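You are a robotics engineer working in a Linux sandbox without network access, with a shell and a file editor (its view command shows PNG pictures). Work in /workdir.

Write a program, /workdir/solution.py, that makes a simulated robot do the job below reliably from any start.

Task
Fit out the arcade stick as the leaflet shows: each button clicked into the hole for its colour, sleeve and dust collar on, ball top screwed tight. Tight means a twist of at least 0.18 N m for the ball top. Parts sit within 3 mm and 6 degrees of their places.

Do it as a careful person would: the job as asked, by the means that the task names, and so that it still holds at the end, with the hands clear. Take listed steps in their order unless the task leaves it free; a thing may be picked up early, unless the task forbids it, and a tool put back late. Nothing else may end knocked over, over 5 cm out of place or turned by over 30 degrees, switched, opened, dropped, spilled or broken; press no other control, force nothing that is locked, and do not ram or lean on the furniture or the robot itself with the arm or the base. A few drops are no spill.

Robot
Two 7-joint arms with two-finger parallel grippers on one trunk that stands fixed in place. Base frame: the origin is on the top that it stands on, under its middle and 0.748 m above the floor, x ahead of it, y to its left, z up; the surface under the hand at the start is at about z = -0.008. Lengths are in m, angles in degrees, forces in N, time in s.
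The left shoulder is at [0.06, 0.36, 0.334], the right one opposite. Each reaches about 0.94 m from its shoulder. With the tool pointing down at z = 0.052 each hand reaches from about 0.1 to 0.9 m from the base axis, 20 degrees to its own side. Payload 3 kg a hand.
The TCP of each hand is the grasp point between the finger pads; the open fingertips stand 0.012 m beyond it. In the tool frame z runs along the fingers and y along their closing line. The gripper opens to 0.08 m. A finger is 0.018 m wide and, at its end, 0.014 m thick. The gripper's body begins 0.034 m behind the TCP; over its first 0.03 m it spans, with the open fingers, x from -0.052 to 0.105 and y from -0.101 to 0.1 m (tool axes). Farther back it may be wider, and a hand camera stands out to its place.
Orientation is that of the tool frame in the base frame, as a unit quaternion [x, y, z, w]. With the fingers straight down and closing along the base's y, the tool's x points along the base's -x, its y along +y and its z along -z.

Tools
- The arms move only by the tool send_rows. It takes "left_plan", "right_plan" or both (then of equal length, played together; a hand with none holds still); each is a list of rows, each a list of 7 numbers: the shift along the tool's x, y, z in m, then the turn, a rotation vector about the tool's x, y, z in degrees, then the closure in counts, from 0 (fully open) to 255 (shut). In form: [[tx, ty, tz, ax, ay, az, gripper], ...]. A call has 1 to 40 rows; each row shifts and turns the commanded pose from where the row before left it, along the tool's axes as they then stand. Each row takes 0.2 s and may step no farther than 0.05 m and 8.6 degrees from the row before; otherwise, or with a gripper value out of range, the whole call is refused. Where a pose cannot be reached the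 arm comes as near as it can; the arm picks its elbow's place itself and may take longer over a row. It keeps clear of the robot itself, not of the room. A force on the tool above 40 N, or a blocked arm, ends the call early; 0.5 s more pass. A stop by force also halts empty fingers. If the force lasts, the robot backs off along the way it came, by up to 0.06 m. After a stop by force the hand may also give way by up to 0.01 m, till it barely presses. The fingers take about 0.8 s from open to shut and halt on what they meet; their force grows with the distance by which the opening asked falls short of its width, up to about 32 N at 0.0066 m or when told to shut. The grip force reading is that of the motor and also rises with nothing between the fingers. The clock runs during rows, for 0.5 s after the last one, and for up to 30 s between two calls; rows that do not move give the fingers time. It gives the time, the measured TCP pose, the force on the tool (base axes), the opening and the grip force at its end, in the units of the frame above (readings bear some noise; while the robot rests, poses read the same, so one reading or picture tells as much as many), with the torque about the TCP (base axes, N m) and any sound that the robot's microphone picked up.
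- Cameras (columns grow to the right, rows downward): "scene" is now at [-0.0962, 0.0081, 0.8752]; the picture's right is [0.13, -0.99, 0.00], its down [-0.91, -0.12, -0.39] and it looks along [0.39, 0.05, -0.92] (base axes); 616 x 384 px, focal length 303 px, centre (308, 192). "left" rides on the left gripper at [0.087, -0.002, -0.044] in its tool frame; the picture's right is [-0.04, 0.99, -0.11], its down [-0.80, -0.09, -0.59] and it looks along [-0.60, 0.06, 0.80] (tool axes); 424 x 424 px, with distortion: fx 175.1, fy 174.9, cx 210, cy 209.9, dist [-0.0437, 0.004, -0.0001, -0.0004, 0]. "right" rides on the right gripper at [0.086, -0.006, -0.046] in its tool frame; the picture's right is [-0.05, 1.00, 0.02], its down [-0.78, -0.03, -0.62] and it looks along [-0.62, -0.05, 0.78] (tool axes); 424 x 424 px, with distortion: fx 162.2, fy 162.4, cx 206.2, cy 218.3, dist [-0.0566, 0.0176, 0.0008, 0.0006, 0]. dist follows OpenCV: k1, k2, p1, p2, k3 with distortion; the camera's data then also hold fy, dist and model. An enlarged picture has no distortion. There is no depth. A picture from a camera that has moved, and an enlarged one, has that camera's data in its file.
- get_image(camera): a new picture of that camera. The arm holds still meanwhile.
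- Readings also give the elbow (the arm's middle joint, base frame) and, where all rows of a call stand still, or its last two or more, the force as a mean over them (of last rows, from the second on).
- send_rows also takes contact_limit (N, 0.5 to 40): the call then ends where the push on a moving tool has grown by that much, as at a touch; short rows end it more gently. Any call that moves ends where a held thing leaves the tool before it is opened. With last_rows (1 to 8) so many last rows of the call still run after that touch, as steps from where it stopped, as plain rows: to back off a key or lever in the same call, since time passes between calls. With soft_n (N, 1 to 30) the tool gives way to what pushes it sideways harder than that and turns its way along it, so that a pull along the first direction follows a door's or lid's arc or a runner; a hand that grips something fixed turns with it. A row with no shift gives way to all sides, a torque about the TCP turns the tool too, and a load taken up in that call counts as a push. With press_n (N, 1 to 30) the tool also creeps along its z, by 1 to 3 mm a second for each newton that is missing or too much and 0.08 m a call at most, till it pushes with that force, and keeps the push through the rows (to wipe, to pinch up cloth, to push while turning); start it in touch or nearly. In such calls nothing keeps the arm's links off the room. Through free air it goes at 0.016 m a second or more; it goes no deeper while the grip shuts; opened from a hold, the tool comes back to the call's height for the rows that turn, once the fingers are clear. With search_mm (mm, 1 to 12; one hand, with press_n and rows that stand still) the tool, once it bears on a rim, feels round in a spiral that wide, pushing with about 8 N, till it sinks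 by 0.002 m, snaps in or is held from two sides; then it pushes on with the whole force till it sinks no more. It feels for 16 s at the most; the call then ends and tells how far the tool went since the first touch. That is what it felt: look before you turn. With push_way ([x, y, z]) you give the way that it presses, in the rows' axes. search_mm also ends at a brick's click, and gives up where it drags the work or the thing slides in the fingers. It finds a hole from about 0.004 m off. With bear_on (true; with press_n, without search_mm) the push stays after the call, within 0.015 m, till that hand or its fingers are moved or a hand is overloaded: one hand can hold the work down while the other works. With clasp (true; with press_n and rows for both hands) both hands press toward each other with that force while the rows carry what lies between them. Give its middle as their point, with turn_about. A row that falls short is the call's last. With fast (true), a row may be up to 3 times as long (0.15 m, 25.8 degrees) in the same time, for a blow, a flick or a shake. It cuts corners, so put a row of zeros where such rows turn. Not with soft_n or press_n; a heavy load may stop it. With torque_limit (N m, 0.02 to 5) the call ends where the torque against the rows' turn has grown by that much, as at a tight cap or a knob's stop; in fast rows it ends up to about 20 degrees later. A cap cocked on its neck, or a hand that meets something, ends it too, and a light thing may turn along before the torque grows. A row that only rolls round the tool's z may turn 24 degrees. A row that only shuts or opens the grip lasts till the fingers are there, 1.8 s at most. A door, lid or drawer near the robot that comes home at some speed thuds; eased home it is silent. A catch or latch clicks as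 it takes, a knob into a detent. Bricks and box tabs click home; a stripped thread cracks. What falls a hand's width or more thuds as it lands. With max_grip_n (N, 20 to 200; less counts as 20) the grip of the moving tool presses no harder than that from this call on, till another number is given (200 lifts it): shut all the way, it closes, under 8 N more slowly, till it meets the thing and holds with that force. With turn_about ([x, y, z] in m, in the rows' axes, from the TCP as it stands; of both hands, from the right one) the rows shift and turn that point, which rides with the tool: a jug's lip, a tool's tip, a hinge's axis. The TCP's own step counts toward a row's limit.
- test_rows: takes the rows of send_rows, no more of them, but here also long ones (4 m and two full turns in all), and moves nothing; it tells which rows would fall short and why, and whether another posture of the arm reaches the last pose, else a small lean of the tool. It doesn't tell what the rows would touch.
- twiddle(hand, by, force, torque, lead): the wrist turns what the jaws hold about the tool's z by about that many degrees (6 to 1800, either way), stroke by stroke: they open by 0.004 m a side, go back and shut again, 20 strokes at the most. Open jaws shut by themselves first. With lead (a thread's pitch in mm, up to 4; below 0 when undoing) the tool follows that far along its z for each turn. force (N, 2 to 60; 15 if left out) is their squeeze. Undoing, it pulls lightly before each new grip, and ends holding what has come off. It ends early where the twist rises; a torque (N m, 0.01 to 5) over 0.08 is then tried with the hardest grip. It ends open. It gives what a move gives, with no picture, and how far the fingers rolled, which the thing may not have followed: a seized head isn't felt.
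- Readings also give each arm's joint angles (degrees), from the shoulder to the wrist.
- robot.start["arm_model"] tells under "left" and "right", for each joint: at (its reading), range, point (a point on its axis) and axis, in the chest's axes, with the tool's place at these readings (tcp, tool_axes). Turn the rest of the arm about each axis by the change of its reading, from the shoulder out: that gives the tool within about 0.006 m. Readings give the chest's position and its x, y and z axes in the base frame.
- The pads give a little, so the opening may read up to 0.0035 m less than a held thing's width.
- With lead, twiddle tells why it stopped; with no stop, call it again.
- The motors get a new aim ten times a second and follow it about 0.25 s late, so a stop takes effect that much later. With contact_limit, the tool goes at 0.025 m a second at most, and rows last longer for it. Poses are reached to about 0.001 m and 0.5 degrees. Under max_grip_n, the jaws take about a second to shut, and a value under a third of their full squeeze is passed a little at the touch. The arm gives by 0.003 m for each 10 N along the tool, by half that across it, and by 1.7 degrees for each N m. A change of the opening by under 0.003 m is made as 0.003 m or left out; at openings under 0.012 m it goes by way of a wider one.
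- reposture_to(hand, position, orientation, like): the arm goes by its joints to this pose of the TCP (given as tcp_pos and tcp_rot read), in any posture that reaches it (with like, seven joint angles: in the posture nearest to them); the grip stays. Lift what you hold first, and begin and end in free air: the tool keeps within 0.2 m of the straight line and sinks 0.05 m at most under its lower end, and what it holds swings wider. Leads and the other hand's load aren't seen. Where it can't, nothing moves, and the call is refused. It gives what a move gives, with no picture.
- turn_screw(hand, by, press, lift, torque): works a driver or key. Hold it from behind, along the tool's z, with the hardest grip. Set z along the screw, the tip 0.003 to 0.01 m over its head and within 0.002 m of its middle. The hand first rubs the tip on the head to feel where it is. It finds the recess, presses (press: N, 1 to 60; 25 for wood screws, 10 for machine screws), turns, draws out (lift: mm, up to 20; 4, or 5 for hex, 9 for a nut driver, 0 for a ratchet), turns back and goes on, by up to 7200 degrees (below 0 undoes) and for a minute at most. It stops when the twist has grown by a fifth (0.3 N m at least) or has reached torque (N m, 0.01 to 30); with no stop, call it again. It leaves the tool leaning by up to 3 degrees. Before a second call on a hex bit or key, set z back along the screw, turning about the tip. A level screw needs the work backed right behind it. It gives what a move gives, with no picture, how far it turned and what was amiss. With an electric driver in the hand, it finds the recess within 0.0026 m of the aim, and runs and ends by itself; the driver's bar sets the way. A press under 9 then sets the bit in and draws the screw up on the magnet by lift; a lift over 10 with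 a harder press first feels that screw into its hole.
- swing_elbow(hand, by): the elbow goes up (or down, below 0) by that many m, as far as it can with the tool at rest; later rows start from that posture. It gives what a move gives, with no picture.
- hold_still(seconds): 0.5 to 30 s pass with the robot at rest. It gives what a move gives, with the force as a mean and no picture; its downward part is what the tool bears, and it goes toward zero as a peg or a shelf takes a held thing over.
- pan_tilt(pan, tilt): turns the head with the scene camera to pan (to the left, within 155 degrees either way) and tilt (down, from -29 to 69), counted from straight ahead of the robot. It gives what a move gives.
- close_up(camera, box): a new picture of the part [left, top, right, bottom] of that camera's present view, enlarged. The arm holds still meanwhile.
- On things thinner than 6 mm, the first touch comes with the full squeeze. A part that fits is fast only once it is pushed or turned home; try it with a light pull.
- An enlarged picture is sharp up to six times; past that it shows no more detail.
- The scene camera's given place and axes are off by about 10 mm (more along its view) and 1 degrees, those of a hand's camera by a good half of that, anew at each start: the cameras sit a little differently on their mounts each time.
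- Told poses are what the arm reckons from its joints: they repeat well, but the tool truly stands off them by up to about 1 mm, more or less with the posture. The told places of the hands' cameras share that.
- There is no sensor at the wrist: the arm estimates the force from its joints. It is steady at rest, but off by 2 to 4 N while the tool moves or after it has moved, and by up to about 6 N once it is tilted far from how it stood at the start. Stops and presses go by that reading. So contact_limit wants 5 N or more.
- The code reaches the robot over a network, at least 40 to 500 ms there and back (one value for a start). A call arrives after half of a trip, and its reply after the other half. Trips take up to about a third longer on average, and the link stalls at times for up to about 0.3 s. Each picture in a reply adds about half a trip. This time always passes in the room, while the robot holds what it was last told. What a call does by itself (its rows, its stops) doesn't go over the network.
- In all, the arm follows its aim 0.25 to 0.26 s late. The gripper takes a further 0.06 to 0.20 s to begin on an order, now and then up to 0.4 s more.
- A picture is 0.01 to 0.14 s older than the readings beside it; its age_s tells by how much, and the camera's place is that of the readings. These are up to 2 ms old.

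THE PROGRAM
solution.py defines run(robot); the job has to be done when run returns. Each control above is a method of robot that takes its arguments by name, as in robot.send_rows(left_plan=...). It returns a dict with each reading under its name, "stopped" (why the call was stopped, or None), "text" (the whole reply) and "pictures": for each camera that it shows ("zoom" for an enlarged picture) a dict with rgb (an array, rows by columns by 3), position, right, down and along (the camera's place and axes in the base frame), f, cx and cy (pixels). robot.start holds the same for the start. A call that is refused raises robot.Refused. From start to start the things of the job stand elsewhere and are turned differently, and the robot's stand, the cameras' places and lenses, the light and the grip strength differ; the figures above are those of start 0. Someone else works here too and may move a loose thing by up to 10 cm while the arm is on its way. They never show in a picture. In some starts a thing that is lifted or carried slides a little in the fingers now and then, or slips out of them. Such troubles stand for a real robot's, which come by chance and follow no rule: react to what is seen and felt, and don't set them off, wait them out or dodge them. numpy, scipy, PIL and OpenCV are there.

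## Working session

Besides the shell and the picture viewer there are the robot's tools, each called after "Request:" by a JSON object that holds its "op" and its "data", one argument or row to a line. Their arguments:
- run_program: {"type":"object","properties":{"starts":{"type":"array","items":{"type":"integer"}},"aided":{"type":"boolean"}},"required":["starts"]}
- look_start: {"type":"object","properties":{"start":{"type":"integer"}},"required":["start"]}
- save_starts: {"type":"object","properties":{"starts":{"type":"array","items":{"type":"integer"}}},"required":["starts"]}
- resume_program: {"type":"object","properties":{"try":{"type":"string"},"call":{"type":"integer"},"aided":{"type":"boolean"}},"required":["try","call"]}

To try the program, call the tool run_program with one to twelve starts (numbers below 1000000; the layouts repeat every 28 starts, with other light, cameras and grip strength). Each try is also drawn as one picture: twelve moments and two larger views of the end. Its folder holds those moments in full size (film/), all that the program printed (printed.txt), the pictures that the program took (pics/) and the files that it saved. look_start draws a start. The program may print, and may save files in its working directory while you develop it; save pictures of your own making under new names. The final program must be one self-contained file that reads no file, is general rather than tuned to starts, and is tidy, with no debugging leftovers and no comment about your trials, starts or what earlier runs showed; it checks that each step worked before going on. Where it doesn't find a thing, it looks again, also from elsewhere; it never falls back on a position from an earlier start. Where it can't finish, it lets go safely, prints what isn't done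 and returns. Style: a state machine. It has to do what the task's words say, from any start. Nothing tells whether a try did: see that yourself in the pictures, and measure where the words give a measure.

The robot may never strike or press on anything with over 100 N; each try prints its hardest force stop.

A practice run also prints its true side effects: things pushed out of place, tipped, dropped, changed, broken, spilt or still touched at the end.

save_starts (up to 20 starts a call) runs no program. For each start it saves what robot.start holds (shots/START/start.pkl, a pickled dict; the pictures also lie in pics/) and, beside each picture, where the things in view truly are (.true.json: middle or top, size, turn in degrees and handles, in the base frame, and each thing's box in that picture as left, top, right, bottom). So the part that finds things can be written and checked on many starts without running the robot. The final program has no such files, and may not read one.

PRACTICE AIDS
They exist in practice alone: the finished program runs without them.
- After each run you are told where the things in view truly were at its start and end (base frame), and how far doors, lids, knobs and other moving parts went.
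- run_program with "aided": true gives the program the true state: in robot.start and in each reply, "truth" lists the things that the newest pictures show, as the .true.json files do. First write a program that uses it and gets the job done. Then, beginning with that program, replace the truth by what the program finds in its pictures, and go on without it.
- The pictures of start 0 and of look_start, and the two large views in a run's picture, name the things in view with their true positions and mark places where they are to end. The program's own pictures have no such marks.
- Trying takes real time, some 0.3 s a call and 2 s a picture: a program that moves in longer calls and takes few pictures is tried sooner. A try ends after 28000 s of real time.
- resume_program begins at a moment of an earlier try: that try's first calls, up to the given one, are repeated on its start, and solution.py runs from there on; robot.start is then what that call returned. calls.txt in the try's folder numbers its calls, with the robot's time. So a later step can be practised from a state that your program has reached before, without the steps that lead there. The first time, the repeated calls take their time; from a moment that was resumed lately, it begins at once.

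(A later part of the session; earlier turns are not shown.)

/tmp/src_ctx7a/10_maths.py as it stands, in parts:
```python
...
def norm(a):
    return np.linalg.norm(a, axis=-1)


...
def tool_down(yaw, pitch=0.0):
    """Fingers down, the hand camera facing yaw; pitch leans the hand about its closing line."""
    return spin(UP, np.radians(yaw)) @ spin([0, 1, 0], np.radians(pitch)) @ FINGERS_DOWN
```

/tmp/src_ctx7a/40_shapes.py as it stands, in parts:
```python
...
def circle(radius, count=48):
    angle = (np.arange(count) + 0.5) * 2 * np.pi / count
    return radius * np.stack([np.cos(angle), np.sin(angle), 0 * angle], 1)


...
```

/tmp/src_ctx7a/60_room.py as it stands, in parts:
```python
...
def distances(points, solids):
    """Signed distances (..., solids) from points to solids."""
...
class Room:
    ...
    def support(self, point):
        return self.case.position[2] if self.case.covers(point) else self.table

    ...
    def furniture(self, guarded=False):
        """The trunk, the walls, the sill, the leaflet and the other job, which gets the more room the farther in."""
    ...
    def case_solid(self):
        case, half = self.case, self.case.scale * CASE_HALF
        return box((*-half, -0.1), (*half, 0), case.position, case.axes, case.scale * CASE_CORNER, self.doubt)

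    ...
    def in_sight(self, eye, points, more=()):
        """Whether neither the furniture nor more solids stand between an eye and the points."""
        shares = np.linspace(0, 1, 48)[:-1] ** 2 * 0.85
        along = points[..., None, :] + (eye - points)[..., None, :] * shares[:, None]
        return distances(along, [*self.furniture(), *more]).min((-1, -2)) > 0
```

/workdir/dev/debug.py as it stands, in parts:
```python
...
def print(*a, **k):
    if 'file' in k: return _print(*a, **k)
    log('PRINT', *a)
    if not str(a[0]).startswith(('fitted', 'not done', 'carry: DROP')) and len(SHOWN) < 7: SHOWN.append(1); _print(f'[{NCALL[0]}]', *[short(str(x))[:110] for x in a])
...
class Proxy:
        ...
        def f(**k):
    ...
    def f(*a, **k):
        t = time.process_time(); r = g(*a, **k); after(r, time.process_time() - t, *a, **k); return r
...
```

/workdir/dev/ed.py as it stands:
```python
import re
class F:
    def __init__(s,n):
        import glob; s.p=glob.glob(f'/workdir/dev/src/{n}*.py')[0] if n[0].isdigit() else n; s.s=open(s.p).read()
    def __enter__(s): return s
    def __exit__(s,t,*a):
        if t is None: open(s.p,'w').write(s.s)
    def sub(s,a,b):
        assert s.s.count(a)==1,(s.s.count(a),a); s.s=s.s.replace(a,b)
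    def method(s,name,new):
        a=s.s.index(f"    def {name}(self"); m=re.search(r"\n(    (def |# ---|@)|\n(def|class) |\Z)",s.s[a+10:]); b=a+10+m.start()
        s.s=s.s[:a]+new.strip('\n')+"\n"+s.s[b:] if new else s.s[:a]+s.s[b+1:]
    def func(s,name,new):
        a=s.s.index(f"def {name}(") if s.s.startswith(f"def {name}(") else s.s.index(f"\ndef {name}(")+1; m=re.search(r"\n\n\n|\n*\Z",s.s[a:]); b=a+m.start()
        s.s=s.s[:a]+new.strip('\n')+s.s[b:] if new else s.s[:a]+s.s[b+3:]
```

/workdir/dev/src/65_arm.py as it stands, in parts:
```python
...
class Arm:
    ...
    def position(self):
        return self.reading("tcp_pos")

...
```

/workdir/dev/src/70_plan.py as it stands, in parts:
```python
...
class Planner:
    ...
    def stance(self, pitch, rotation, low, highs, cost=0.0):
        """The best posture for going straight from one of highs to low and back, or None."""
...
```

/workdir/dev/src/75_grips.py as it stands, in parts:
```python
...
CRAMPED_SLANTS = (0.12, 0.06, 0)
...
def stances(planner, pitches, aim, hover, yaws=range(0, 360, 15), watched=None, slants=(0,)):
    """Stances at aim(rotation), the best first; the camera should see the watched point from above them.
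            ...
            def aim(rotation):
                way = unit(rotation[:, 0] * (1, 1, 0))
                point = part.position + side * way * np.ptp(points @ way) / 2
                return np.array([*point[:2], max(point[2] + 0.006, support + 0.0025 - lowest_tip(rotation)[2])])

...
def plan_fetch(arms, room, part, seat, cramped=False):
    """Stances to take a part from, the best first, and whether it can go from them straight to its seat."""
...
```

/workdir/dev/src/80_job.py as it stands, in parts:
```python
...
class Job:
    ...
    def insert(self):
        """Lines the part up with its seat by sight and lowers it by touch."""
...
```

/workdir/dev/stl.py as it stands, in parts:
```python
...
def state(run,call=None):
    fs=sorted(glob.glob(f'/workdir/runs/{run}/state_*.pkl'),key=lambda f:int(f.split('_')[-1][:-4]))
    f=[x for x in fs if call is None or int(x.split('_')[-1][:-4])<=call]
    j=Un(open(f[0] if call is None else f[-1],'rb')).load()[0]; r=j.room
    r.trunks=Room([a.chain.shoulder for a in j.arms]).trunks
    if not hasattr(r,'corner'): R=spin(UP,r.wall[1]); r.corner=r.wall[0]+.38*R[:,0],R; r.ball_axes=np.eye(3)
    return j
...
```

```bash
cd /workdir/dev; cat src/55_find.py; cat debug.py; ls exp; cat exp/miss.py; cat exp/drop.py; cat sm.sh lq.sh resume.sh
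```

```text
# ---------------------------------------------------------------- finding things

WORK_AREA = np.array([(-0.12, -0.48), (0.85, 0.85)])
SURE = 0.7
CASE_SLACK = (0.003, 0.003, 0.0001, 0, 0, 0.5)

CARD_LEAN = 30.0
CARD_HEIGHT = 0.718
CARD_BALL = (0.2941, 0.1537)
CARD_BUTTONS = [(0.3576, 0.1682), (0.3866, 0.1783), (0.4162, 0.1782), (0.4443, 0.17),
                (0.3539, 0.1365), (0.3829, 0.1467), (0.4125, 0.1466), (0.4409, 0.1382)]


def score(body):
    return body.score


def around(point, radius):
    return np.array([point[:2] - radius, point[:2] + radius])


def colour_at(view, points):
    return np.median(sample(view.smooth, view.project(points)[None])[0], axis=0)


def looks_at(view, points):
    """The looks that suit the colour at points: the nearest hue, and "dark" as well if that is faint."""
    rgb = colour_at(view, points)
    return [max(HUES, key=lambda look: likeness(rgb, look))] + ["dark"] * int(np.ptp(rgb) < 0.3 * (rgb.max() + 20))


class Map:
    """A view laid onto a level, one millimetre to the pixel."""

    def __init__(self, view, level, area=WORK_AREA):
        self.view, self.level, self.corner = view, level, area[0]
        x, y = np.meshgrid(*[np.arange(low, high, 0.001) for low, high in area.T])
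        pixels = view.project(np.stack([x, y, np.full_like(x, level)], -1))
        self.seen = view.holds(pixels)
        self.rgb = sample(view.smooth, pixels)

    def pixels(self, points):
        return (points[..., :2] - self.corner) * 1000

    def points(self, pixels):
        return np.concatenate([self.corner + pixels / 1000, np.full_like(pixels[..., :1], self.level, float)], -1)

    def blobs(self, look, smallest, largest):
        """Middles of the patches of one look whose area is that of a disc between two diameters (mm)."""
        if look == "dark":
            grey = self.rgb.max(-1) + 4
            around = cv2.morphologyEx(grey, cv2.MORPH_CLOSE, np.ones((largest, largest), np.uint8))
            masks = [grey < share * around for share in (0.3, 0.5, 0.75)]
        else:
            like = likeness(self.rgb, look)
            masks = [like > least for least in (1.5, 2.0, 1.1, 0.6)]
        middles = []
        for mask in masks:
            mask = cv2.morphologyEx((mask & self.seen).astype(np.uint8), cv2.MORPH_OPEN, np.ones((3, 3), np.uint8))
            _, _, stats, centres = cv2.connectedComponentsWithStats(mask)
            for (_, _, width, height, area), centre in zip(stats[1:], centres[1:]):
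                compact = max(width, height) < 3 * np.sqrt(area)
                fresh = all(norm(centre - other) > 5 for other in middles)
                if smallest < np.sqrt(area * 4 / np.pi) < largest and compact and fresh:
                    middles.append(centre)
        return self.points(np.reshape(middles, (-1, 2)))

    def arcs(self, radius):
        """Middles of dark discs of a radius (mm), also where only a part of the rim stands out."""
        slopes = np.stack(np.gradient(np.log(self.rgb.max(-1) + 4))[::-1], -1)
        slopes *= (self.seen / np.maximum(norm(slopes), 0.15))[..., None]
        votes = np.mean([np.roll(slopes @ way > 0.93, -np.rint(radius * way).astype(int), (1, 0))
                         for way in circle(1, 32)[:, :2].astype(np.float32)], axis=0)
        votes += 0.01 * cv2.blur(votes, (3, 3))
        return self.points(np.argwhere((votes > 0.33) & (votes == cv2.dilate(votes, np.ones((31, 31)))))[:, ::-1])


def find_case(top, fitted, hiders=()):
    """The case, from the pattern of its holes and of the buttons in them; None if it isn't seen."""
    spots = np.concatenate([top.blobs(look, 22, 42) for look in {"dark", *fitted.values()}]) @ [1, 1j, 0]
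    holes, cases = HOLES @ [1, 1j, 0], []
    for (a, b), index in itertools.product(itertools.permutations(spots, 2), range(4)):
        turn = (b - a) / (holes[index + 4] - holes[index])
        if not 0.8 < abs(turn) < 1.25:
            continue
        line = turn, a - turn * holes[index]
        for tolerance in (0.009, 0.006):
            misses = np.abs(np.polyval(line, holes)[:, None] - spots)
            hit = misses.min(1) < tolerance
            if hit.sum() >= 4:
                line = np.polyfit(holes[hit], spots[misses.argmin(1)[hit]], 1)
        case = Case(np.array([line[1].real, line[1].imag, top.level]), spin(UP, np.angle(line[0])), abs(line[0]))
        case.fitted = fitted
        if hit.sum() >= 4 and all(norm(case.position - other.position) > 0.004 for _, other in cases):
            cases.append((hit.sum() - 100 * misses.min(1)[hit].mean(), case))
    cases = [fit(top.view, case, (0.01, 0.01, 0.01, 1, 1, 3), (0.004, 0.003, 0.002, 0.001), hiders)
             for _, case in sorted(cases, key=lambda pair: -pair[0])[:3]]
    return max((case for case in cases if case.score > 0.4), key=score, default=None)


def find_leaflet(top):
    """The colours of the holes in the leaflet's view from above, and the card's foot, axes and width."""
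    discs = np.concatenate([top.blobs(colour, 6, 15) for colour in COLOURS])
    pattern = np.array([CARD_BALL, *CARD_BUTTONS])

    def card(x):
        axes = spin(UP, x[2]) @ spin([0, 1, 0], np.radians(CARD_LEAN))
        return np.array([x[0], x[1], top.level]), axes, x[3]

    def printed(x):
        foot, axes, width = card(x)
        return top.view.on_level(top.view.project(foot + width * pattern @ [-axes[:, 1], axes[:, 2]]), top.level)

    for ball, last in itertools.product(top.blobs("purple", 6, 15), discs):
        if norm(last - ball - (0, -0.06, 0)) > 0.03:
            continue
        x = least_squares(lambda x: np.ravel(printed(x)[[0, -1]] - [ball, last]), [ball[0] - 0.07, ball[1] + 0.1, 0, 0.4]).x
        middles = discs[norm(printed(x)[1:, None] - discs).argmin(1)]
        best = least_squares(lambda x: np.ravel(printed(x) - [ball, *middles]), x)
        if np.abs(best.fun).max() < 0.0025:
            return [looks_at(top.view, middle + circle(0.002))[0] for middle in middles], card(best.x)
    return None


def find_left_edge(top, card):
    """A point and the heading of the top's left edge, the line beyond the leaflet where it turns darker."""
    foot, axes, width = card
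    corner = foot + axes[:, 1] * width / 2
    shade = np.log(cv2.blur(top.rgb, (9, 3)) + 4)
    step = shade[:-4] - shade[4:]
    sharp = np.clip(step.mean(-1) - cv2.blur(step.mean(-1), (1, 15)), -0.04, 0.04) * top.seen[4:]
    x, offsets = np.linspace(-0.02, 0.7, 120), np.arange(0.44, 0.84, 0.002)
    lines = []
    for slope in np.arange(-0.2, 0.2, 0.008):
        y = offsets[:, None] + slope * (x - 0.35)
        votes = sample(sharp, top.pixels(np.stack([np.broadcast_to(x, y.shape), y], -1))).mean(1)
        votes[offsets + slope * (corner[0] - 0.35) < corner[1]] = -1
        lines.append((votes.max(), offsets[votes.argmax()], slope))
    _, offset, slope = max(lines)
    return np.array([0.35, offset, top.level]), np.arctan(slope)


def find_corner(top, card):
    """The far left corner of the top and the axes of its edges."""
    (foot, axes, width), (left, heading) = card, find_left_edge(top, card)
    square, start = spin(UP, heading), foot - axes[:, 1] * width / 2
    ahead, aside = np.arange(0.1, 0.36, 0.002), np.arange(0.06, 0.3, 0.01)
    strip = start + ahead[:, None, None] * square[:, 0] - aside[:, None] * square[:, 1]
    shade = np.median(np.log(sample(top.view.smooth, top.view.project(strip)).mean(-1) + 4), axis=1)
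    darker = np.flatnonzero(shade[:-6] - shade[6:] > 0.25)
    far = start + square[:, 0] * (ahead[darker[0] + 6] if len(darker) else 0.16)
    return left + square[:, 0] * dot(far - left, square[:, 0]), square


def find_other_mat(top):
    """Outline (points in the base's x, y) of the green mat that another job lies on, or None."""
    rgb = cv2.blur(top.rgb, (5, 5))
    rgb /= np.percentile(rgb[top.seen][::50], 85, axis=0)
    green = (rgb @ (-1.15, 1, 0) > 0) & (rgb @ (-0.2, 1.2, -1) > 0) & top.seen
    green = cv2.morphologyEx(green.astype(np.uint8), cv2.MORPH_OPEN, np.ones((5, 5), np.uint8))
    patches = cv2.findContours(green, cv2.RETR_EXTERNAL, cv2.CHAIN_APPROX_SIMPLE)[0]
    patches = [patch for patch in patches if cv2.contourArea(patch) > 5000]
    return top.points(cv2.convexHull(np.concatenate(patches))[:, 0])[:, :2] if patches else None


def resting(kind, scale, view, pixel, level, tilt=0.0, heading=0.0):
    """A part that rests on a level and shows at a pixel."""
    part = Part(kind, scale, np.zeros(3), spin(UP, np.radians(heading)) @ spin([0, 1, 0], np.radians(tilt)))
    part.position = view.on_level(pixel, level + part.depth())
    return part


def recognise(kind, scale, view, pixel, level, hiders, uneven=False):
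    """The way of resting on a level that explains the patch at a pixel best; on uneven ground, at any tilt."""
    def best_of(tilts, slack, doubt):
        rough = [fit(view, resting(kind, scale, view, pixel, level, tilt, heading), slack, (0.01, 0.003), hiders)
                 for tilt in tilts for heading in range(0, 360, 24 if tilt % 180 else 360)]
        parts = [fit(view, part, slack, (0.003, 0.002, 0.002, 0.001), hiders) for part in sorted(rough, key=score)[-3:]]
        for part in parts:
            part.score -= doubt + 0.5 * (part.look not in looks_at(view, part.position + circle(0.7 * part.radius)))
        return parts

    found = []
    for way in [([0], (0.01, 0.01, 0.0004, 0, 0, 0), 0),
                (KINDS[kind][0].rests, (0.01, 0.01, 0.0005, 0.5, 0.5, 30), 0.05 + 0.05 * (KINDS[kind][1] == "dark")),
                (range(25, 160, 26) if uneven else [], (0.01, 0.01, 0.003, 15, 15, 30), 0.1)]:
        found += best_of(*way)
        if max(map(score, found)) > 0.85:
            break
    return max(found, key=score)


def find_parts(view, room, area=WORK_AREA, hiders=(), expected=None):
    """Loose parts on the top and on the case, the surest first."""
    case, plate = room.case, room.case.position[2]
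    top, parts = Map(view, room.table + 0.012, area), []
    for kind in [kind for kind, count in room.wanted.items() if count]:
        shape, look = KINDS[kind]
        middles = list(top.blobs(look, int(1100 * shape.radius), int(2400 * shape.radius) + 22))
        if shape is COLLAR:
            middles += [middle for middle in top.arcs(1000 * case.scale * shape.radius)
                        if all(norm(middle - other) > 0.008 for other in middles)]
        for middle in middles + ([expected.position] if expected and expected.kind == kind else []):
            pixel = view.project(middle)
            on_plate = view.on_level(pixel, plate + (0.004 if shape is BUTTON else 0))
            gaps = norm(case.place([*HOLES, SHAFT]) - on_plate)
            ways = []
            if not case.covers(on_plate, -0.012) and room.in_sight(view.origin, middle + 0.01 * UP):
                ways.append((room.table, [*hiders, case.block() if look == "dark" else case.rim()]))
            taken = gaps if look == "dark" else gaps[[*case.fitted, -1]]
            if case.covers(view.on_level(pixel, plate + shape.height / 2)) and taken.min() > 0.008:
                ways.append((plate, hiders, shape is BUTTON))
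            if shape is BUTTON and gaps[:-1].min() < 0.015 and gaps.argmin() not in case.fitted:
                ways.append((plate - case.scale * BUTTON_BODY + UNCLICKED, hiders))
            parts += [recognise(kind, case.scale, view, pixel, *way) for way in ways]
    for part in parts:
        part.score -= 0.3 * room.foreign(part.position)
        part.score -= 0.2 * (not room.in_sight(view.origin, part.position + 0.3 * part.depth() * UP, [room.case_solid()]))
        if part.shape is BALL:
            part.axes = room.ball_axes
    return surest([part for part in parts if part.score > 0.58], room.wanted)


def signs_of_bore(view, ball, hiders):
    """The darkest spot on a ball top and the deepest dent in its outline, each as (clearness, way from its centre)."""
    sight = axes_along(view.origin - ball.position)
    ball = fit(view, Part(ball.kind, ball.scale, ball.position, sight), (0.005, 0.005, 0.005, 0, 0, 0),
               (0.008, 0.002, 0.001, 0.001), hiders)
    if ball.score < 0.55:
        return []
    centre, count = ball.foot + ball.scale * BALL_CENTRE * ball.axis, np.arange(4000)
    frames = sight @ spin(UP, 2.4 * count) @ spin([0, 1, 0], np.arccos(1 - 0.8 * count / len(count)))
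    bore, flat = (likeness(sample(view.smooth, view.project(centre + ring @ frames.swapaxes(1, 2))), "dark")
                  for ring in ball.scale * (np.array([circle(0.0024, 16), circle(0.0045, 16)]) + BALL_CENTRE * UP))
    darkness = np.percentile(bore - flat, 35, axis=1)
    outward = circle(1, 72) @ sight.T
    rim = centre + ball.radius * outward
    millimetre = view.project(rim + 0.001 * outward) - view.project(rim)
    strength, offsets = edge_peaks(view, rim, unit(millimetre), "purple", np.array([-3, 1]) * norm(millimetre).max())
    dents = -offsets[np.arange(len(rim)), strength.argmax(1)] / norm(millimetre) * strength.any(1)
    dents = np.sort([np.roll(dents, shift) for shift in range(-3, 4)], axis=0)[1] - np.median(dents)
    return [(darkness.max() / 0.35, frames[darkness.argmax(), :, 2]), (dents.max() / 0.7, outward[dents.argmax()])]


def surest(parts, wanted, trust=score):
    """The best of the parts that don't overlap, no more of each kind than there are."""
    kept = []
    for part in sorted(parts, key=trust, reverse=True):
        apart = all(norm((part.position - other.position)[:2]) > 0.85 * (part.radius + other.radius) for other in kept)
        if apart and sum(other.kind == part.kind for other in kept) < wanted[part.kind]:
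            kept.append(part)
    return kept


# ======== DEV ONLY
import pickle, time, sys, os
np.set_printoptions(precision=1, suppress=True, linewidth=200)
LOG = open('log.txt', 'w'); REC = []; SHOWN = []; TRUTH = []; NCALL = [0]; LIMITS = [1500, 2400]; T0 = time.time()
def log(*a): print(f'[{NCALL[0]}]', *a, file=LOG, flush=True)
_print = print
def print(*a, **k):
    if 'file' in k: return _print(*a, **k)
    log('PRINT', *a)
    if not str(a[0]).startswith(('fitted', 'not done', 'carry: DROP')) and len(SHOWN) < 7: SHOWN.append(1); _print(f'[{NCALL[0]}]', *[short(str(x))[:110] for x in a])
NAMES = {'sleeve': 'shaft sleeve', 'collar': 'dust collar', 'ball top': 'ball top', **{c + ' button': c + ' arcade button' for c in COLOURS}}
def err(p):
    T = [t for t in TRUTH if t['name'] == NAMES[p.kind]]
    if not T: return ''
    t = min(T, key=lambda t: norm(p.position - t['centre']))
    return f"err {(p.position - t['centre']) * 1e3} truetilt {t['tilt']}"
def desc(p): return f'{p.kind} {p.position * 1e3} tilt {p.tilt:.1f} s {p.score:.2f} {err(p)}'
def short(s):
    import re
    return re.sub(r'\(.*?\)|stopped in |the force on the tool |; the commanded.*', '', s or '')
class Proxy:
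    def __init__(s, r): s.r = r; s.start = r.start; s.Refused = r.Refused
    def __getattr__(s, n):
        def f(**k):
            NCALL[0] += 1
            assert NCALL[0] < LIMITS[0] and time.time() - T0 < LIMITS[1], 'DEV LIMIT'
            try: r = getattr(s.r, n)(**k)
            except s.Refused as e:
                log('   . REFUSED', n, {a: np.round(b, 3).tolist() for a, b in k.items() if a in ('position', 'like')}, k.get('hand'), str(e)[:80]); raise
            if r.get('pictures') and 'truth' in r: TRUTH[:] = r['truth']
            ex = [l[:200] for l in r['text'].split('\n') if l and not l.startswith(('t:', 'left_', 'right_', 'chest', 'head', 'every row', 'left joints allow', 'right joints allow', 'stops so far', 'stopped in'))]
            if n in ('send_rows', 'reposture_to', 'twiddle'):
                h = k.get('hand') or ('left' if 'left_plan' in k else 'right')
                o = {a: b for a, b in k.items() if a in ('contact_limit', 'press_n', 'torque_limit', 'search_mm', 'soft_n')}
                log('   .', n[:4], h[0], len(k.get(h + '_plan', [])), o or '', 't', r['t'], np.array(r[h + '_tcp_pos']) * 1e3, 'F', np.array(r[h + '_contact_force']), 'Mz', r[h + '_moment'][2], 'op', r[h + '_opening'], np.round(r[h + '_joint angles']).astype(int) if n != 'send_rows' else '', short(r['stopped']), ex or '')
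            elif n == 'test_rows' and ex: log('   . test', ex)
            return r
        return f
def wrapf(owner, name, after):
    g = owner[name] if isinstance(owner, dict) else getattr(owner, name)
    @functools.wraps(g)
    def f(*a, **k):
        t = time.process_time(); r = g(*a, **k); after(r, time.process_time() - t, *a, **k); return r
    owner.__setitem__(name, f) if isinstance(owner, dict) else setattr(owner, name, f)
class Pk(pickle.Pickler):
    def persistent_id(s, o):
        if isinstance(o, type) and globals().get(o.__name__) is o and o.__name__ != 'Rotation': return o.__name__
        if isinstance(o, Shape): return next(n for n in ('BUTTON', 'SLEEVE', 'COLLAR', 'BALL') if o is globals()[n])
        if isinstance(o, Proxy): return 'PROXY'
        if isinstance(o, View): return 'NONE'
class Un(pickle.Unpickler):
    def persistent_load(s, n): return globals().get(n)
def st(r, dt, j):
    if r and r.__name__ in ('choose', 'carry', 'screw'): Pk(open(f'state_{NCALL[0]}.pkl', 'wb')).dump((j, r.__name__, NCALL[0]))
    log('STATE ->', r and r.__name__, f'cpu {dt:.1f}')
    if r and r.__name__ in ('approach', 'insert'):
        s = j.stance; log('  stance', j.steps[0], s.arm.name, f'cost {s.cost:.1f} pitch {s.pitch:.0f} yaw {np.degrees(np.arctan2(-s.rotation[0, 1], s.rotation[1, 1])):.0f}', s.low * 1e3)
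for n in 'make_way survey calibrate choose approach grasp search carry insert check_seat press catch_thread screw tighten tick_off set_down recover inspect_ball'.split():
    if hasattr(Job, n): wrapf(Job, n, st)
def ff(r, dt, view, body, slack, reaches, hiders=(), frame=None):
    who = sys._getframe(2).f_code.co_name
    if who in ('attempts', '<listcomp>', 'find_case'): return
    if isinstance(r, Part): log('  fit', who, desc(r), 'moved', (r.position - body.position) @ (np.eye(3) if frame is None else frame) * 1e3)
    else: log('  fit', who, f'case s {r.score:.2f} moved', (r.position - body.position) * 1e3, f'{angle_between(r.axes, body.axes):.2f}')
    REC.append((NCALL[0], who, {k: v for k, v in view.picture.items() if k != 'rgb'}, view.origin, view.axes, {k: copy.copy(v) for k, v in vars(body).items() if k != 'shape'}, r.position, r.axes, hiders, frame, list(TRUTH)))
wrapf(globals(), 'fit', ff)
def fp(r, dt, view, room, area=None, hiders=(), expected=None):
    for p in r:
        log('  found', desc(p))
        if expected and p.kind == expected.kind: REC.append((NCALL[0], 'hover', {k: v for k, v in view.picture.items() if k != 'rgb'}, view.origin, view.axes, {k: v for k, v in vars(p).items() if k != 'shape'}, p.position, p.axes, [*hiders, room.case.rim()], None, list(TRUTH)))
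wrapf(globals(), 'find_parts', fp)
def fb(r, dt, v, b, h):
    log('  signs', [(round(float(s), 1), round(np.degrees(np.arccos(-w[2])))) for s, w in r], err(b))
    pickle.dump((v.picture, v.origin, v.axes, b.scale, b.position, b.axes, h, err(b)), open(f'ball_{NCALL[0]}.pkl', 'wb'))
wrapf(globals(), 'signs_of_bore', fb)
wrapf(Job, 'inspect_ball', lambda r, dt, j: log('PRINT inspected', [desc(p) for p in j.room.parts if p.shape is BALL]))
def ad(r, dt, S, c):
    T = [t for t in TRUTH if 'case' in t['name']]
    log('ADJUST', [(n[0], round(float(c.score), 2)) for n, v, c in S], f'rms {r[2] * 1e3:.2f} k {r[1].scale:.4f}', r[1].position * 1e3, T and (T[0]['centre'], T[0]['size'], T[0]['foot_top_z']), 'table %.1f' % (r[1].position[2] * 1e3 - 50 * r[1].scale), {n: (f[:3] * 1e3, np.degrees(f[3:])) for n, f in r[0].items()})
wrapf(globals(), 'adjust', ad)
def run(robot):
    global PROXY
    PROXY = Proxy(robot)
    if 'STATE' in globals():
        import io, base64, zlib
        j, name, NCALL[0] = Un(io.BytesIO(zlib.decompress(base64.b64decode(STATE)))).load()
        j.make_way = getattr(j, name)
        if 'patch' in globals(): patch(j)
    else: j = Job(PROXY)
    try: j.run()
    finally:
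        pickle.dump(REC, open('rec.pkl', 'wb')); _print('left', j.steps and j.steps[0], 'real %.0f s cpu %.0f' % (time.time() - T0, time.process_time()))
base.py
drop.py
e1.py
e2.py
e20.py
e21.py
e22.py
e23.py
e24.py
e25.py
e26.py
e27.py
e28.py
e29.py
e3.py
e4.py
e5.py
e6.py
e7.py
legs.py
lying.py
miss.py
tumble.py

# ---- DEV: aim errors at the first insertion of each part
_cg = Job.check_grip; Job.carry = _carry; ERR = {}
def check_grip(j):
    r = _cg(j); RNG[0] = RNG[0] or np.random.default_rng([DROPSEED, int(j.room.case.position[0] * 1e2)])
    f = sys._getframe(1)
    if f.f_code.co_name == 'insert' and f.f_locals['gap'] < .003 and len(j.steps) not in DONE:
        DONE.add(len(j.steps)); a = RNG[0].uniform(0, 7); e = RNG[0].uniform(.001, .0026) * np.array([np.cos(a), np.sin(a), 0])
        j.arm.held = j.arm.held.moved(e @ j.arm.rotation); log('PRINT miss', e * 1e3)
    return r
Job.check_grip = check_grip
wrapf(Job, 'ease_in', lambda r, dt, *a: log('PRINT eased', r))

# ---- DEV: practice drops
MOST_TRIES = 9; LIMITS[:] = 2500, 3000
_carry, _finish, DONE, RNG = Job.carry, Job.finish, set(), [None]
def carry(j):
    arm = j.arm; RNG[0] = RNG[0] or np.random.default_rng([DROPSEED, int(j.room.case.position[0] * 1e2)])
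    if len(j.steps) in DONE or arm.held.kind != j.steps[0].kind or len(j.steps) not in DROPS: return _carry(j)
    DONE.add(len(j.steps)); P = Planner(arm, j.room, arm.opening)
    for u in [RNG[0].uniform(*DROPU), .5, .25, 0]:
        to = arm.position + u * (j.seat.position - arm.position) * (1, 1, 0) + .01 * UP
        if P.slide(arm.joints, [(to, arm.rotation)]) is not None: break
    poses = arm.line(to, None, .012); poses = [poses[0]] * (4 - len(poses)) + poses
    plan = arm.plan(poses); rows = plan[arm.name + '_plan']
    for r in rows[-3:]: r[6] = 255 * (1 - (arm.opening + .006) / .08)
    j.rig.act('send_rows', **plan); arm.aim = poses[-1]; arm.play([arm.aim] * 3)
    raise Setback('DROP')
def finish(j):
    if not j.steps or j.room.doubt: return _finish(j)
    print('SKIPPED', j.steps[0])
    if j.arm and j.arm.held: j.lay_down()
    j.steps.pop(0); j.tries, j.avoided, j.last_seen, j.fasten = 0, [], None, None
    return j.choose
Job.carry, Job.finish = carry, finish
def lo(r, dt, j):
    log('TRUTH', [(t['name'][:6], np.round(np.array(t['centre']) * 1e3).tolist(), t['tilt']) for t in TRUTH if t['name'] == NAMES[j.steps[0].kind]], 'plate %.0f' % (j.room.case.position[2] * 1e3))
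wrapf(Job, 'look_over', lo)
_cal = Job.calibrate
def calibrate(j):
    r = _cal(j); keep = sorted(globals().get('KEEP', DROPS)); j.steps = [s for i, s in enumerate(j.steps) if 11 - i in keep]; keep = [k for k in keep if k]; DROPS[:] = [keep.index(d) + 1 for d in DROPS if d]; return r
Job.calibrate = calibrate
#!/bin/bash
# sm.sh run [from to]: short story of a run (only the step's own kind)
python3 - "$@" <<'P'
import sys,glob,re
f=glob.glob(f'/workdir/runs/{sys.argv[1]}/log.txt')[0]; a,b=map(int,(sys.argv[2:4] or (0,9999)))
L=[l for l in open(f,errors='ignore') if l.startswith('[')]; last=None
kinds=[re.search(r"kind='([^']*)'",l) for l in L]; nxt=None; K=[]
for l,k in zip(L[::-1],kinds[::-1]):
    m=k or re.search(r'fitted: (.*)',l); nxt=m[1].strip() if m else nxt; K.append(nxt)
for l,k in zip(L,K[::-1]):
    n=int(l[1:l.index(']')])
    if not a<=n<=b: continue
    if 'PRINT' in l or 'TRUTH' in l or 'stance' in l or (k and 'found '+k in l) or '-> set_down' in l or 'REFUSED' in l:
        l=re.sub(r' +',' ',l.strip()); l=re.sub(r"Step\(kind='|', hole=|\(right hand\)|\(left hand\)| button|; the commanded.*|STATE |PRINT |stopped in |reposture_to.*|the force on the tool |\(the read.*","",l); l=re.sub(r'(\d\d)\.\d?(?!\d)',r'\1',l)
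        if 'REFUSED' in l and last=='R': continue
        last='R' if 'REFUSED' in l else ''; print(l[:130])
P
#!/bin/bash
# lq.sh run from to [width]: quiet log
./lg.sh $1 $2 $3 400 | grep -v "best_of\|found \|fit \(follow_case\|look_at\)" | sed "s/{'contact_limit': \([0-9]*\)}/cl\1/; s/changed by as much as was asked/touch/; s/ t [0-9.]* / /; s/F \[[^]]*\] Mz [-0-9.]* //; s/Step(kind=//; s/STATE //" | cut -c1-${4:-150}
#!/bin/bash
# resume.sh run call [extra]: builds a debug solution that goes on from a dumped state
cd /workdir/dev; f=$(ls ../runs/$1*/state_$2.pkl | head -1)
python3 -c "
import base64,zlib,sys
print('STATE=',base64.b64encode(zlib.compress(open('$f','rb').read())))" > /tmp/state.py
shift; shift; ./build.sh debug /tmp/state.py "$@"
```

```bash
cd /workdir/dev; cp -r src /tmp/src_ctx8a; cat stl.py; cat lib.py | head -40; ls ../runs | tail -12; ./sm.sh 039_start16 | tail -30
```

```text
from lib import *
import lib,io
class Un(pickle.Unpickler):
    def persistent_load(s,n): return vars(lib).get(n)
def state(run,call=None):
    fs=sorted(glob.glob(f'/workdir/runs/{run}/state_*.pkl'),key=lambda f:int(f.split('_')[-1][:-4]))
    f=[x for x in fs if call is None or int(x.split('_')[-1][:-4])<=call]
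    j=Un(open(f[0] if call is None else f[-1],'rb')).load()[0]; r=j.room
    r.trunks=Room([a.chain.shoulder for a in j.arms]).trunks
    if not hasattr(r,'corner'): R=spin(UP,r.wall[1]); r.corner=r.wall[0]+.38*R[:,0],R; r.ball_axes=np.eye(3)
    return j
@functools.cache
def picmap(run):
    C=[int(l.split()[0]) for l in open(f'/workdir/runs/{run}/calls.txt') if 'close_up' in l or 'get_image' in l]
    P=sorted([f[:-4] for f in glob.glob(f'/workdir/runs/{run}/pics/*.png') if not f.split('/')[-1].startswith('000')],key=lambda f:int(f.split('/')[-1].split('_')[0]))
    for r in [int(l[1:l.index(']')]) for l in open(f'/workdir/runs/{run}/log.txt',errors='ignore') if '. REFUSED' in l]: C=[c+(c>=r) for c in C]
    return dict(zip(C,P))
def getview(run,call,j=None):
    j=j or state(run,call); M=picmap(run); p=pic(M[call])
    if p['rgb'].shape[1]>500: return View(stitch([pic(M[c]) for c in range(call-8,call+1)]),j.rig.scene_fix)
    side=[l for l in open(f'/workdir/runs/{run}/log.txt',errors='ignore') if ('. send' in l or '. repo' in l) and int(l[1:l.index(']')])<call][-1].split()[3]
    return View(p,j.arms[side=='r'].fix)
import re
def getfingers(run,call,j,v):
    if v.size[0]>500: return ()
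    l=[l for l in open(f'/workdir/runs/{run}/log.txt',errors='ignore') if ('. send' in l or '. repo' in l) and int(l[1:l.index(']')])<call][-1]
    a=j.arms[l.split()[3]=='r']; K=('right','down','along'); R=np.stack([v.picture[k] for k in K],1)@np.stack([a.mount[k] for k in K])
    j.rig.readings=dict(j.rig.readings,**{a.name+'_tcp_rot':Rotation.from_matrix(R).as_quat(),a.name+'_tcp_pos':v.picture['position']-R@a.eye,a.name+'_opening':float(l.split(' op ')[1].split()[0])})
    return a.fingers()
def sightings(run,least=5):
    for l in open(f'/workdir/runs/{run}/log.txt',errors='ignore'):
        m=re.match(r'\[(\d+)\] +found (.*?) \[(.*?)\] tilt (\S+) s (\S+) err \[(.*?)\] truetilt (\d+)',l)
        if m and int(m[7])>=least:
            p,e=(np.array(m[i].split(),float)/1e3 for i in(3,6))
            if norm(e)<.015: yield int(m[1]),m[2],p-e,int(m[7])
        if l.startswith('[') and int(l[1:l.index(']')])>3000: break
def crop(v,P,label,body=None,hiders=(),r=.03,n=280):
    u=v.project(P); s=r/v.pixel_size(P); k=n/2/s; A=np.array([[k,0,n/2-u[0]*k],[0,k,n/2-u[1]*k]])
    im=cv2.warpAffine((255*(v.picture['rgb']/255.)**.6).astype(np.uint8),A,(n,n),flags=cv2.INTER_CUBIC); cv2.putText(im,label,(3,14),0,.5,(255,255,0))
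    for Q,N,look in outline(v,body,hiders)[0] if body else []:
        for q in v.project(Q): cv2.circle(im,tuple(np.round((A@[*q,1])*16).astype(int).tolist()),12,(0,255,255),-1,cv2.LINE_AA,4)
    return im
import glob,os
for f in sorted(glob.glob('/workdir/dev/src/*.py')):
    exec(compile(open(f).read(),f,'exec'))
np.set_printoptions(precision=4,suppress=True,linewidth=200)
import pickle,sys,time
def load(s): return pickle.load(open(glob.glob(f'/workdir/runs/01[1-3]_start{s}/data.pkl')[0],'rb'))
def draw(view,body,hiders=(),mag=1,crop=None,im=None):
    if im is None: im=cv2.resize((255*(view.picture['rgb']/255.)**.6).astype(np.uint8),None,fx=mag,fy=mag,interpolation=cv2.INTER_CUBIC)
    for P,N,look in outline(view,body,hiders)[0]:
        for u in view.project(P): cv2.circle(im,tuple(np.round(((u+.5)*mag-.5)*16).astype(int).tolist()),12,(0,255,255),-1,cv2.LINE_AA,4)
    if crop:
        u=(view.project(body.position)+.5)*mag; im=cv2.getRectSubPix(im,(crop,crop),tuple(map(float,u)))
    return im
def mont(ims,n,f='/workdir/dev/t.png'):
    ims=list(ims);ims+=[ims[0]*0]*(-len(ims)%n)
    cv2.imwrite(f,np.vstack([np.hstack(ims[i:i+n]) for i in range(0,len(ims),n)])[:,:,::-1])
import json
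def pic(path):
    j=json.load(open(path+'.json'));j={k:(np.array(v) if isinstance(v,list) else v) for k,v in j.items()};j['rgb']=cv2.imread(path+'.png')[:,:,::-1].copy();return j
def mkroom(v):
    r=Room([np.array([.06,.36,.334]),np.array([.06,-.36,.334])]);r.case=find_case(Map(v,.045),{});top=Map(v,r.table)
    r.colours,r.card=find_leaflet(top);r.corner=find_corner(top,r.card);r.other_mat=find_other_mat(top);r.doubt=0;r.wanted=Counter({kind: 2 if shape is BUTTON else 1 for kind, (shape, _) in KINDS.items()});return r,top
STARTS=[*range(12),12,14,19,21,22,23]
037_start2
037_start3
038_start6
038_start8
039_start16
039_start17
039_start18
039_start20
039_start24
039_start26
039_start27
039_start75
[261] stance blue6) left cost 6.8 pitch -10 yaw -140 [289 29 60]
[285] fitted: blue
[288] stance red5) right cost 8.6 pitch 15 yaw -0 [ 92 136 17]
[293] found red [ 92 136 7.1] tilt 0.0 s 0.88 err [0.2 0.6 0.1] truetilt 0
[301] stance red5) right cost 6.2 pitch 15 yaw 40 [288 67 61]
[322] fitted: red
[354] found yellow [80 -6.9 6.8] tilt 0.0 s 0.97 err [ 0.1 -0.9 -0.2] truetilt 0
[355] stance yellow4) left cost 41 pitch 40 yaw -15 [80 -6.9 18 ]
[381] found yellow [80 -6.9 6.8] tilt 0.0 s 0.95 err [ 0.1 -0.9 -0.2] truetilt 0
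[385] stance yellow4) right cost 42 pitch 40 yaw -15 [80 -6.9 18 ]
[411] found yellow [80 -7.2 6.8] tilt 0.0 s 0.97 err [ 0.3 -1.2 -0.2] truetilt 0
[412] stance yellow4) left cost 41 pitch 40 yaw -15 [80 -7.2 18 ]
[438] found yellow [80 -7. 6.8] tilt 0.0 s 0.97 err [ 0.4 -1. -0.2] truetilt 0
[442] stance yellow4) right cost 42 pitch 40 yaw -15 [80 -7. 18 ]
[467] found yellow [79 -6.8 6.8] tilt 0.0 s 0.93 err [-0.1 -0.8 -0.2] truetilt 0
[468] stance yellow4) left cost 41 pitch 40 yaw -15 [79 -6.8 18 ]
[494] found yellow [80 -6.8 6.8] tilt 0.0 s 0.98 err [ 0.3 -0.8 -0.2] truetilt 0
[498] stance yellow4) right cost 42 pitch 40 yaw -15 [80 -6.8 18 ]
[523] found yellow [79 -6.9 6.8] tilt 0.0 s 0.93 err [-0.1 -0.9 -0.2] truetilt 0
[524] stance yellow4) left cost 41 pitch 40 yaw -15 [79 -6.9 18 ]
[550] found yellow [80 -6.7 6.7] tilt 0.0 s 0.97 err [ 0.1 -0.7 -0.3] truetilt 0
[554] stance yellow4) right cost 42 pitch 40 yaw -15 [80 -6.7 17]
[579] found yellow [80 -6.8 6.8] tilt 0.0 s 0.95 err [ 0.1 -0.8 -0.2] truetilt 0
[580] stance yellow4) left cost 41 pitch 40 yaw -15 [80 -6.8 18 ]
[606] found yellow [80 -7. 6.8] tilt 0.0 s 0.95 err [ 0.2 -1. -0.2] truetilt 0
[610] stance yellow4) right cost 42 pitch 40 yaw -15 [80 -7. 18 ]
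[619] not done: yellow in hole 5
[619] not done: sleeve
[619] not done: collar
[619] not done: ball top
```

```bash
cd /workdir/dev; ./sm.sh 039_start18 | tail -24; ls ../runs/039_start16/state* | tail -30 | tr '\n' ' ' | sed 's/..\/runs\/039_start16\///g';  ls ../runs/039_start18/state* | tail -30 | tr '\n' ' ' | sed 's/..\/runs\/039_start18\///g'
```

```text
[388] stance sleeveNone) left cost 18 pitch 40 yaw -45 [ 80 -25 20]
[415] found sleeve [ 80 -25 9.5] tilt 0.0 s 0.94 err [-0.5 0.3 -0.5] truetilt 0
[416] stance sleeveNone) left cost 19 pitch 40 yaw -15 [ 80 -25 20]
[442] found sleeve [ 80 -25 9.5] tilt 0.0 s 0.88 err [-0.2 0.4 -0.5] truetilt 0
[447] stance sleeveNone) right cost 20 pitch 40 yaw -45 [ 80 -25 20]
[474] found sleeve [ 80 -25 9.5] tilt 0.0 s 0.99 err [-0.2 0.5 -0.5] truetilt 0
[475] stance sleeveNone) left cost 18 pitch 40 yaw -45 [ 80 -25 20]
[501] found sleeve [ 80 -25 9.5] tilt 0.0 s 0.93 err [-0.5 0.2 -0.5] truetilt 0
[502] stance sleeveNone) left cost 19 pitch 40 yaw -15 [ 80 -25 20]
[528] found sleeve [ 80 -25 9.5] tilt 0.0 s 0.97 err [-0.3 0.5 -0.5] truetilt 0
[533] stance sleeveNone) right cost 20 pitch 40 yaw -45 [ 80 -25 20]
[559] found sleeve [ 80 -25 9.5] tilt 0.0 s 0.93 err [-0.6 0.3 -0.5] truetilt 0
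[560] stance sleeveNone) left cost 18 pitch 40 yaw -45 [ 80 -25 20]
[587] found sleeve [ 80 -25 9.5] tilt 0.0 s 0.90 err [-0.4 0.5 -0.5] truetilt 0
[592] stance sleeveNone) right cost 20 pitch 40 yaw -45 [ 80 -25 20]
[613] found sleeve [311 -33 61] tilt 0.0 s 0.60 err [230 -7.9 51] truetilt 0
[618] found sleeve [ 80 -25 9.5] tilt 0.0 s 0.93 err [-0.6 0.4 -0.5] truetilt 0
[619] stance sleeveNone) left cost 18 pitch 40 yaw -45 [ 80 -25 20]
[640] found sleeve [311 -33 61] tilt 0.0 s 0.60 err [230 -7.8 51] truetilt 0
[646] found sleeve [ 80 -25 9.5] tilt 0.0 s 0.92 err [-0.4 0.3 -0.5] truetilt 0
[647] stance sleeveNone) left cost 19 pitch 40 yaw -15 [ 80 -25 20]
[655] not done: sleeve
[655] not done: collar
[655] not done: ball top
state_208.pkl state_217.pkl state_244.pkl state_257.pkl state_285.pkl state_298.pkl state_322.pkl state_354.pkl state_362.pkl state_381.pkl state_392.pkl state_411.pkl state_419.pkl state_438.pkl state_448.pkl state_467.pkl state_475.pkl state_494.pkl state_504.pkl state_523.pkl state_531.pkl state_550.pkl state_560.pkl state_579.pkl state_587.pkl state_60.pkl state_606.pkl state_616.pkl state_70.pkl state_94.pkl state_220.pkl state_242.pkl state_255.pkl state_278.pkl state_287.pkl state_318.pkl state_331.pkl state_354.pkl state_387.pkl state_395.pkl state_415.pkl state_422.pkl state_442.pkl state_454.pkl state_474.pkl state_481.pkl state_501.pkl state_508.pkl state_528.pkl state_539.pkl state_559.pkl state_567.pkl state_587.pkl state_598.pkl state_618.pkl state_626.pkl state_646.pkl state_653.pkl state_67.pkl state_81.pkl 
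```

```bash
cd /workdir/dev; cat > /tmp/e.py <<'E'
import sys; sys.path.insert(0,'/workdir/dev')
from ed import F
with F('70') as f:
    f.sub('''    def stance(self, pitch, rotation, low, highs, cost=0.0):
        """The best posture for going straight from one of highs to low and back, or None."""''',
'''    def stance(self, pitch, rotation, low, highs, watched=None):
        """The best posture for going straight from one of highs to low and back, or None.

        The hand camera should see the watched part from up there.
        """''')
    f.sub('''            total += cost + 3 * np.exp(-gaps / 0.006).sum()
''','''            total += (pitch / 20) ** 2 + 3 * np.exp(-gaps / 0.006).sum() + 15 * norm((high - low)[:2])
            if watched:
                hidden = self.room.hidden_share(high + rotation @ self.arm.eye, watched)
                total += 8 * hidden + 15 * (hidden > 0.5)
''')
with F('60') as f:
    f.sub('''        return distances(along, [*self.furniture(), *more]).min((-1, -2)) > 0
''','''        return distances(along, [*self.furniture(), *more]).min((-1, -2)) > 0

    def hidden_share(self, eye, part):
        """How much of a loose part the furniture and the case hide from an eye."""
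        ring = np.array([*part.position[:2], self.support(part.position) + 0.007]) + circle(0.012, 6)
        return 1 - self.in_sight(eye, ring, [self.case_solid()]).mean()
''')
with F('75') as f:
    f.func('stances','''def stances(planner, pitches, aim, hover, yaws=range(0, 360, 15), watched=None):
    """Stances at aim(rotation), the best first; from a watched part, a leaning hand may draw back as it rises."""
    found = []
    for pitch, yaw in itertools.product(pitches, yaws):
        rotation = tool_down(yaw, pitch)
        low = aim(rotation)
        highs = [np.array([*(low - back * rotation[:, 2])[:2], max(hover, low[2] + 0.025)])
                 for back in (DRAW_BACKS if watched and pitch else [0])]
        found.append(planner.stance(pitch, rotation, low, highs, watched))
    return sorted(filter(None, found), key=stance_cost)
''')
    f.sub('CRAMPED_SLANTS = (0.12, 0.06, 0)','DRAW_BACKS = (0, 0.06, 0.12)')
    f.sub('''    watched = np.array([*part.position[:2], room.support(part.position) + 0.007])
    return [stance''','''    return [stance''')
    f.sub('yaws, watched, CRAMPED_SLANTS if cramped else (0,))]','yaws, part)]')
    f.sub('''    watched = np.array([*part.position[:2], support + 0.007])
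''','')
    f.sub('range(0, 360, 10), watched, CRAMPED_SLANTS)','range(0, 360, 10), part)')
E
python /tmp/e.py; cat > t_vis.py <<'E'
from stl import *
for run,call in (('039_start16',354),('039_start18',387)):
    j=state(run,call); 
    for p in [p for p in j.room.parts if p.kind==j.steps[0].kind]:
        for cr in (False,True):
            t=time.time(); T,d=plan_fetch(j.arms,j.room,p,j.seat,cr); print(run,p.position,cr,len(T),d,'%.1fs'%(time.time()-t))
            for s in T[:4]: print('   ',s.arm.name,'%.1f'%s.cost,s.pitch,round(np.degrees(np.arctan2(-s.rotation[0,1],s.rotation[1,1]))),(s.high-s.low)*1e3,j.room.hidden_share(s.high+s.rotation@s.arm.eye,p))
E
OMP_NUM_THREADS=1 python t_vis.py
```

```text
039_start16 [ 0.0801 -0.0069  0.0068] False 8 True 0.5s
    left 15.1 40 -15 [37.2531 -9.9819 78.6177] 0.0
    right 15.1 40 0 [38.5673  0.     78.6177] 0.0
    left 15.3 40 0 [38.5673  0.     78.6177] 0.0
    right 15.4 40 15 [37.2531  9.9819 78.6177] 0.0
039_start16 [ 0.0801 -0.0069  0.0068] True 262 True 6.3s
    left 14.4 36 -20 [ 33.1402 -12.0621  75.7399] 0.0
    left 14.4 36 -25 [ 31.9629 -14.9045  75.7399] 0.0
    left 14.5 36 -30 [ 30.5422 -17.6336  75.7399] 0.0
    left 14.8 39 -15 [36.4726 -9.7728 75.7399] 0.0
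039_start18 [ 0.0805 -0.0257  0.0095] False 16 True 1.3s
    right 12.4 30 15 [57.9555 15.5291 82.6919] 0.0
    left 13.0 30 15 [57.9555 15.5291 82.6919] 0.0
    left 13.5 40 -30 [ 33.4002 -19.2836  82.6919] 0.0
    left 13.6 40 -15 [37.2531 -9.9819 82.6919] 0.0
039_start18 [ 0.0805 -0.0257  0.0095] True 16 True 2.1s
    left 14.0 24 -55 [ 27.9953 -39.9815  74.8818] 0.0
    left 14.2 24 -60 [ 24.4042 -42.2693  74.8818] 0.0
    left 14.2 24 -50 [ 31.3734 -37.3894  74.8818] 0.0
    left 14.8 24 -65 [ 20.6273 -44.2354  74.8818] 0.0
```

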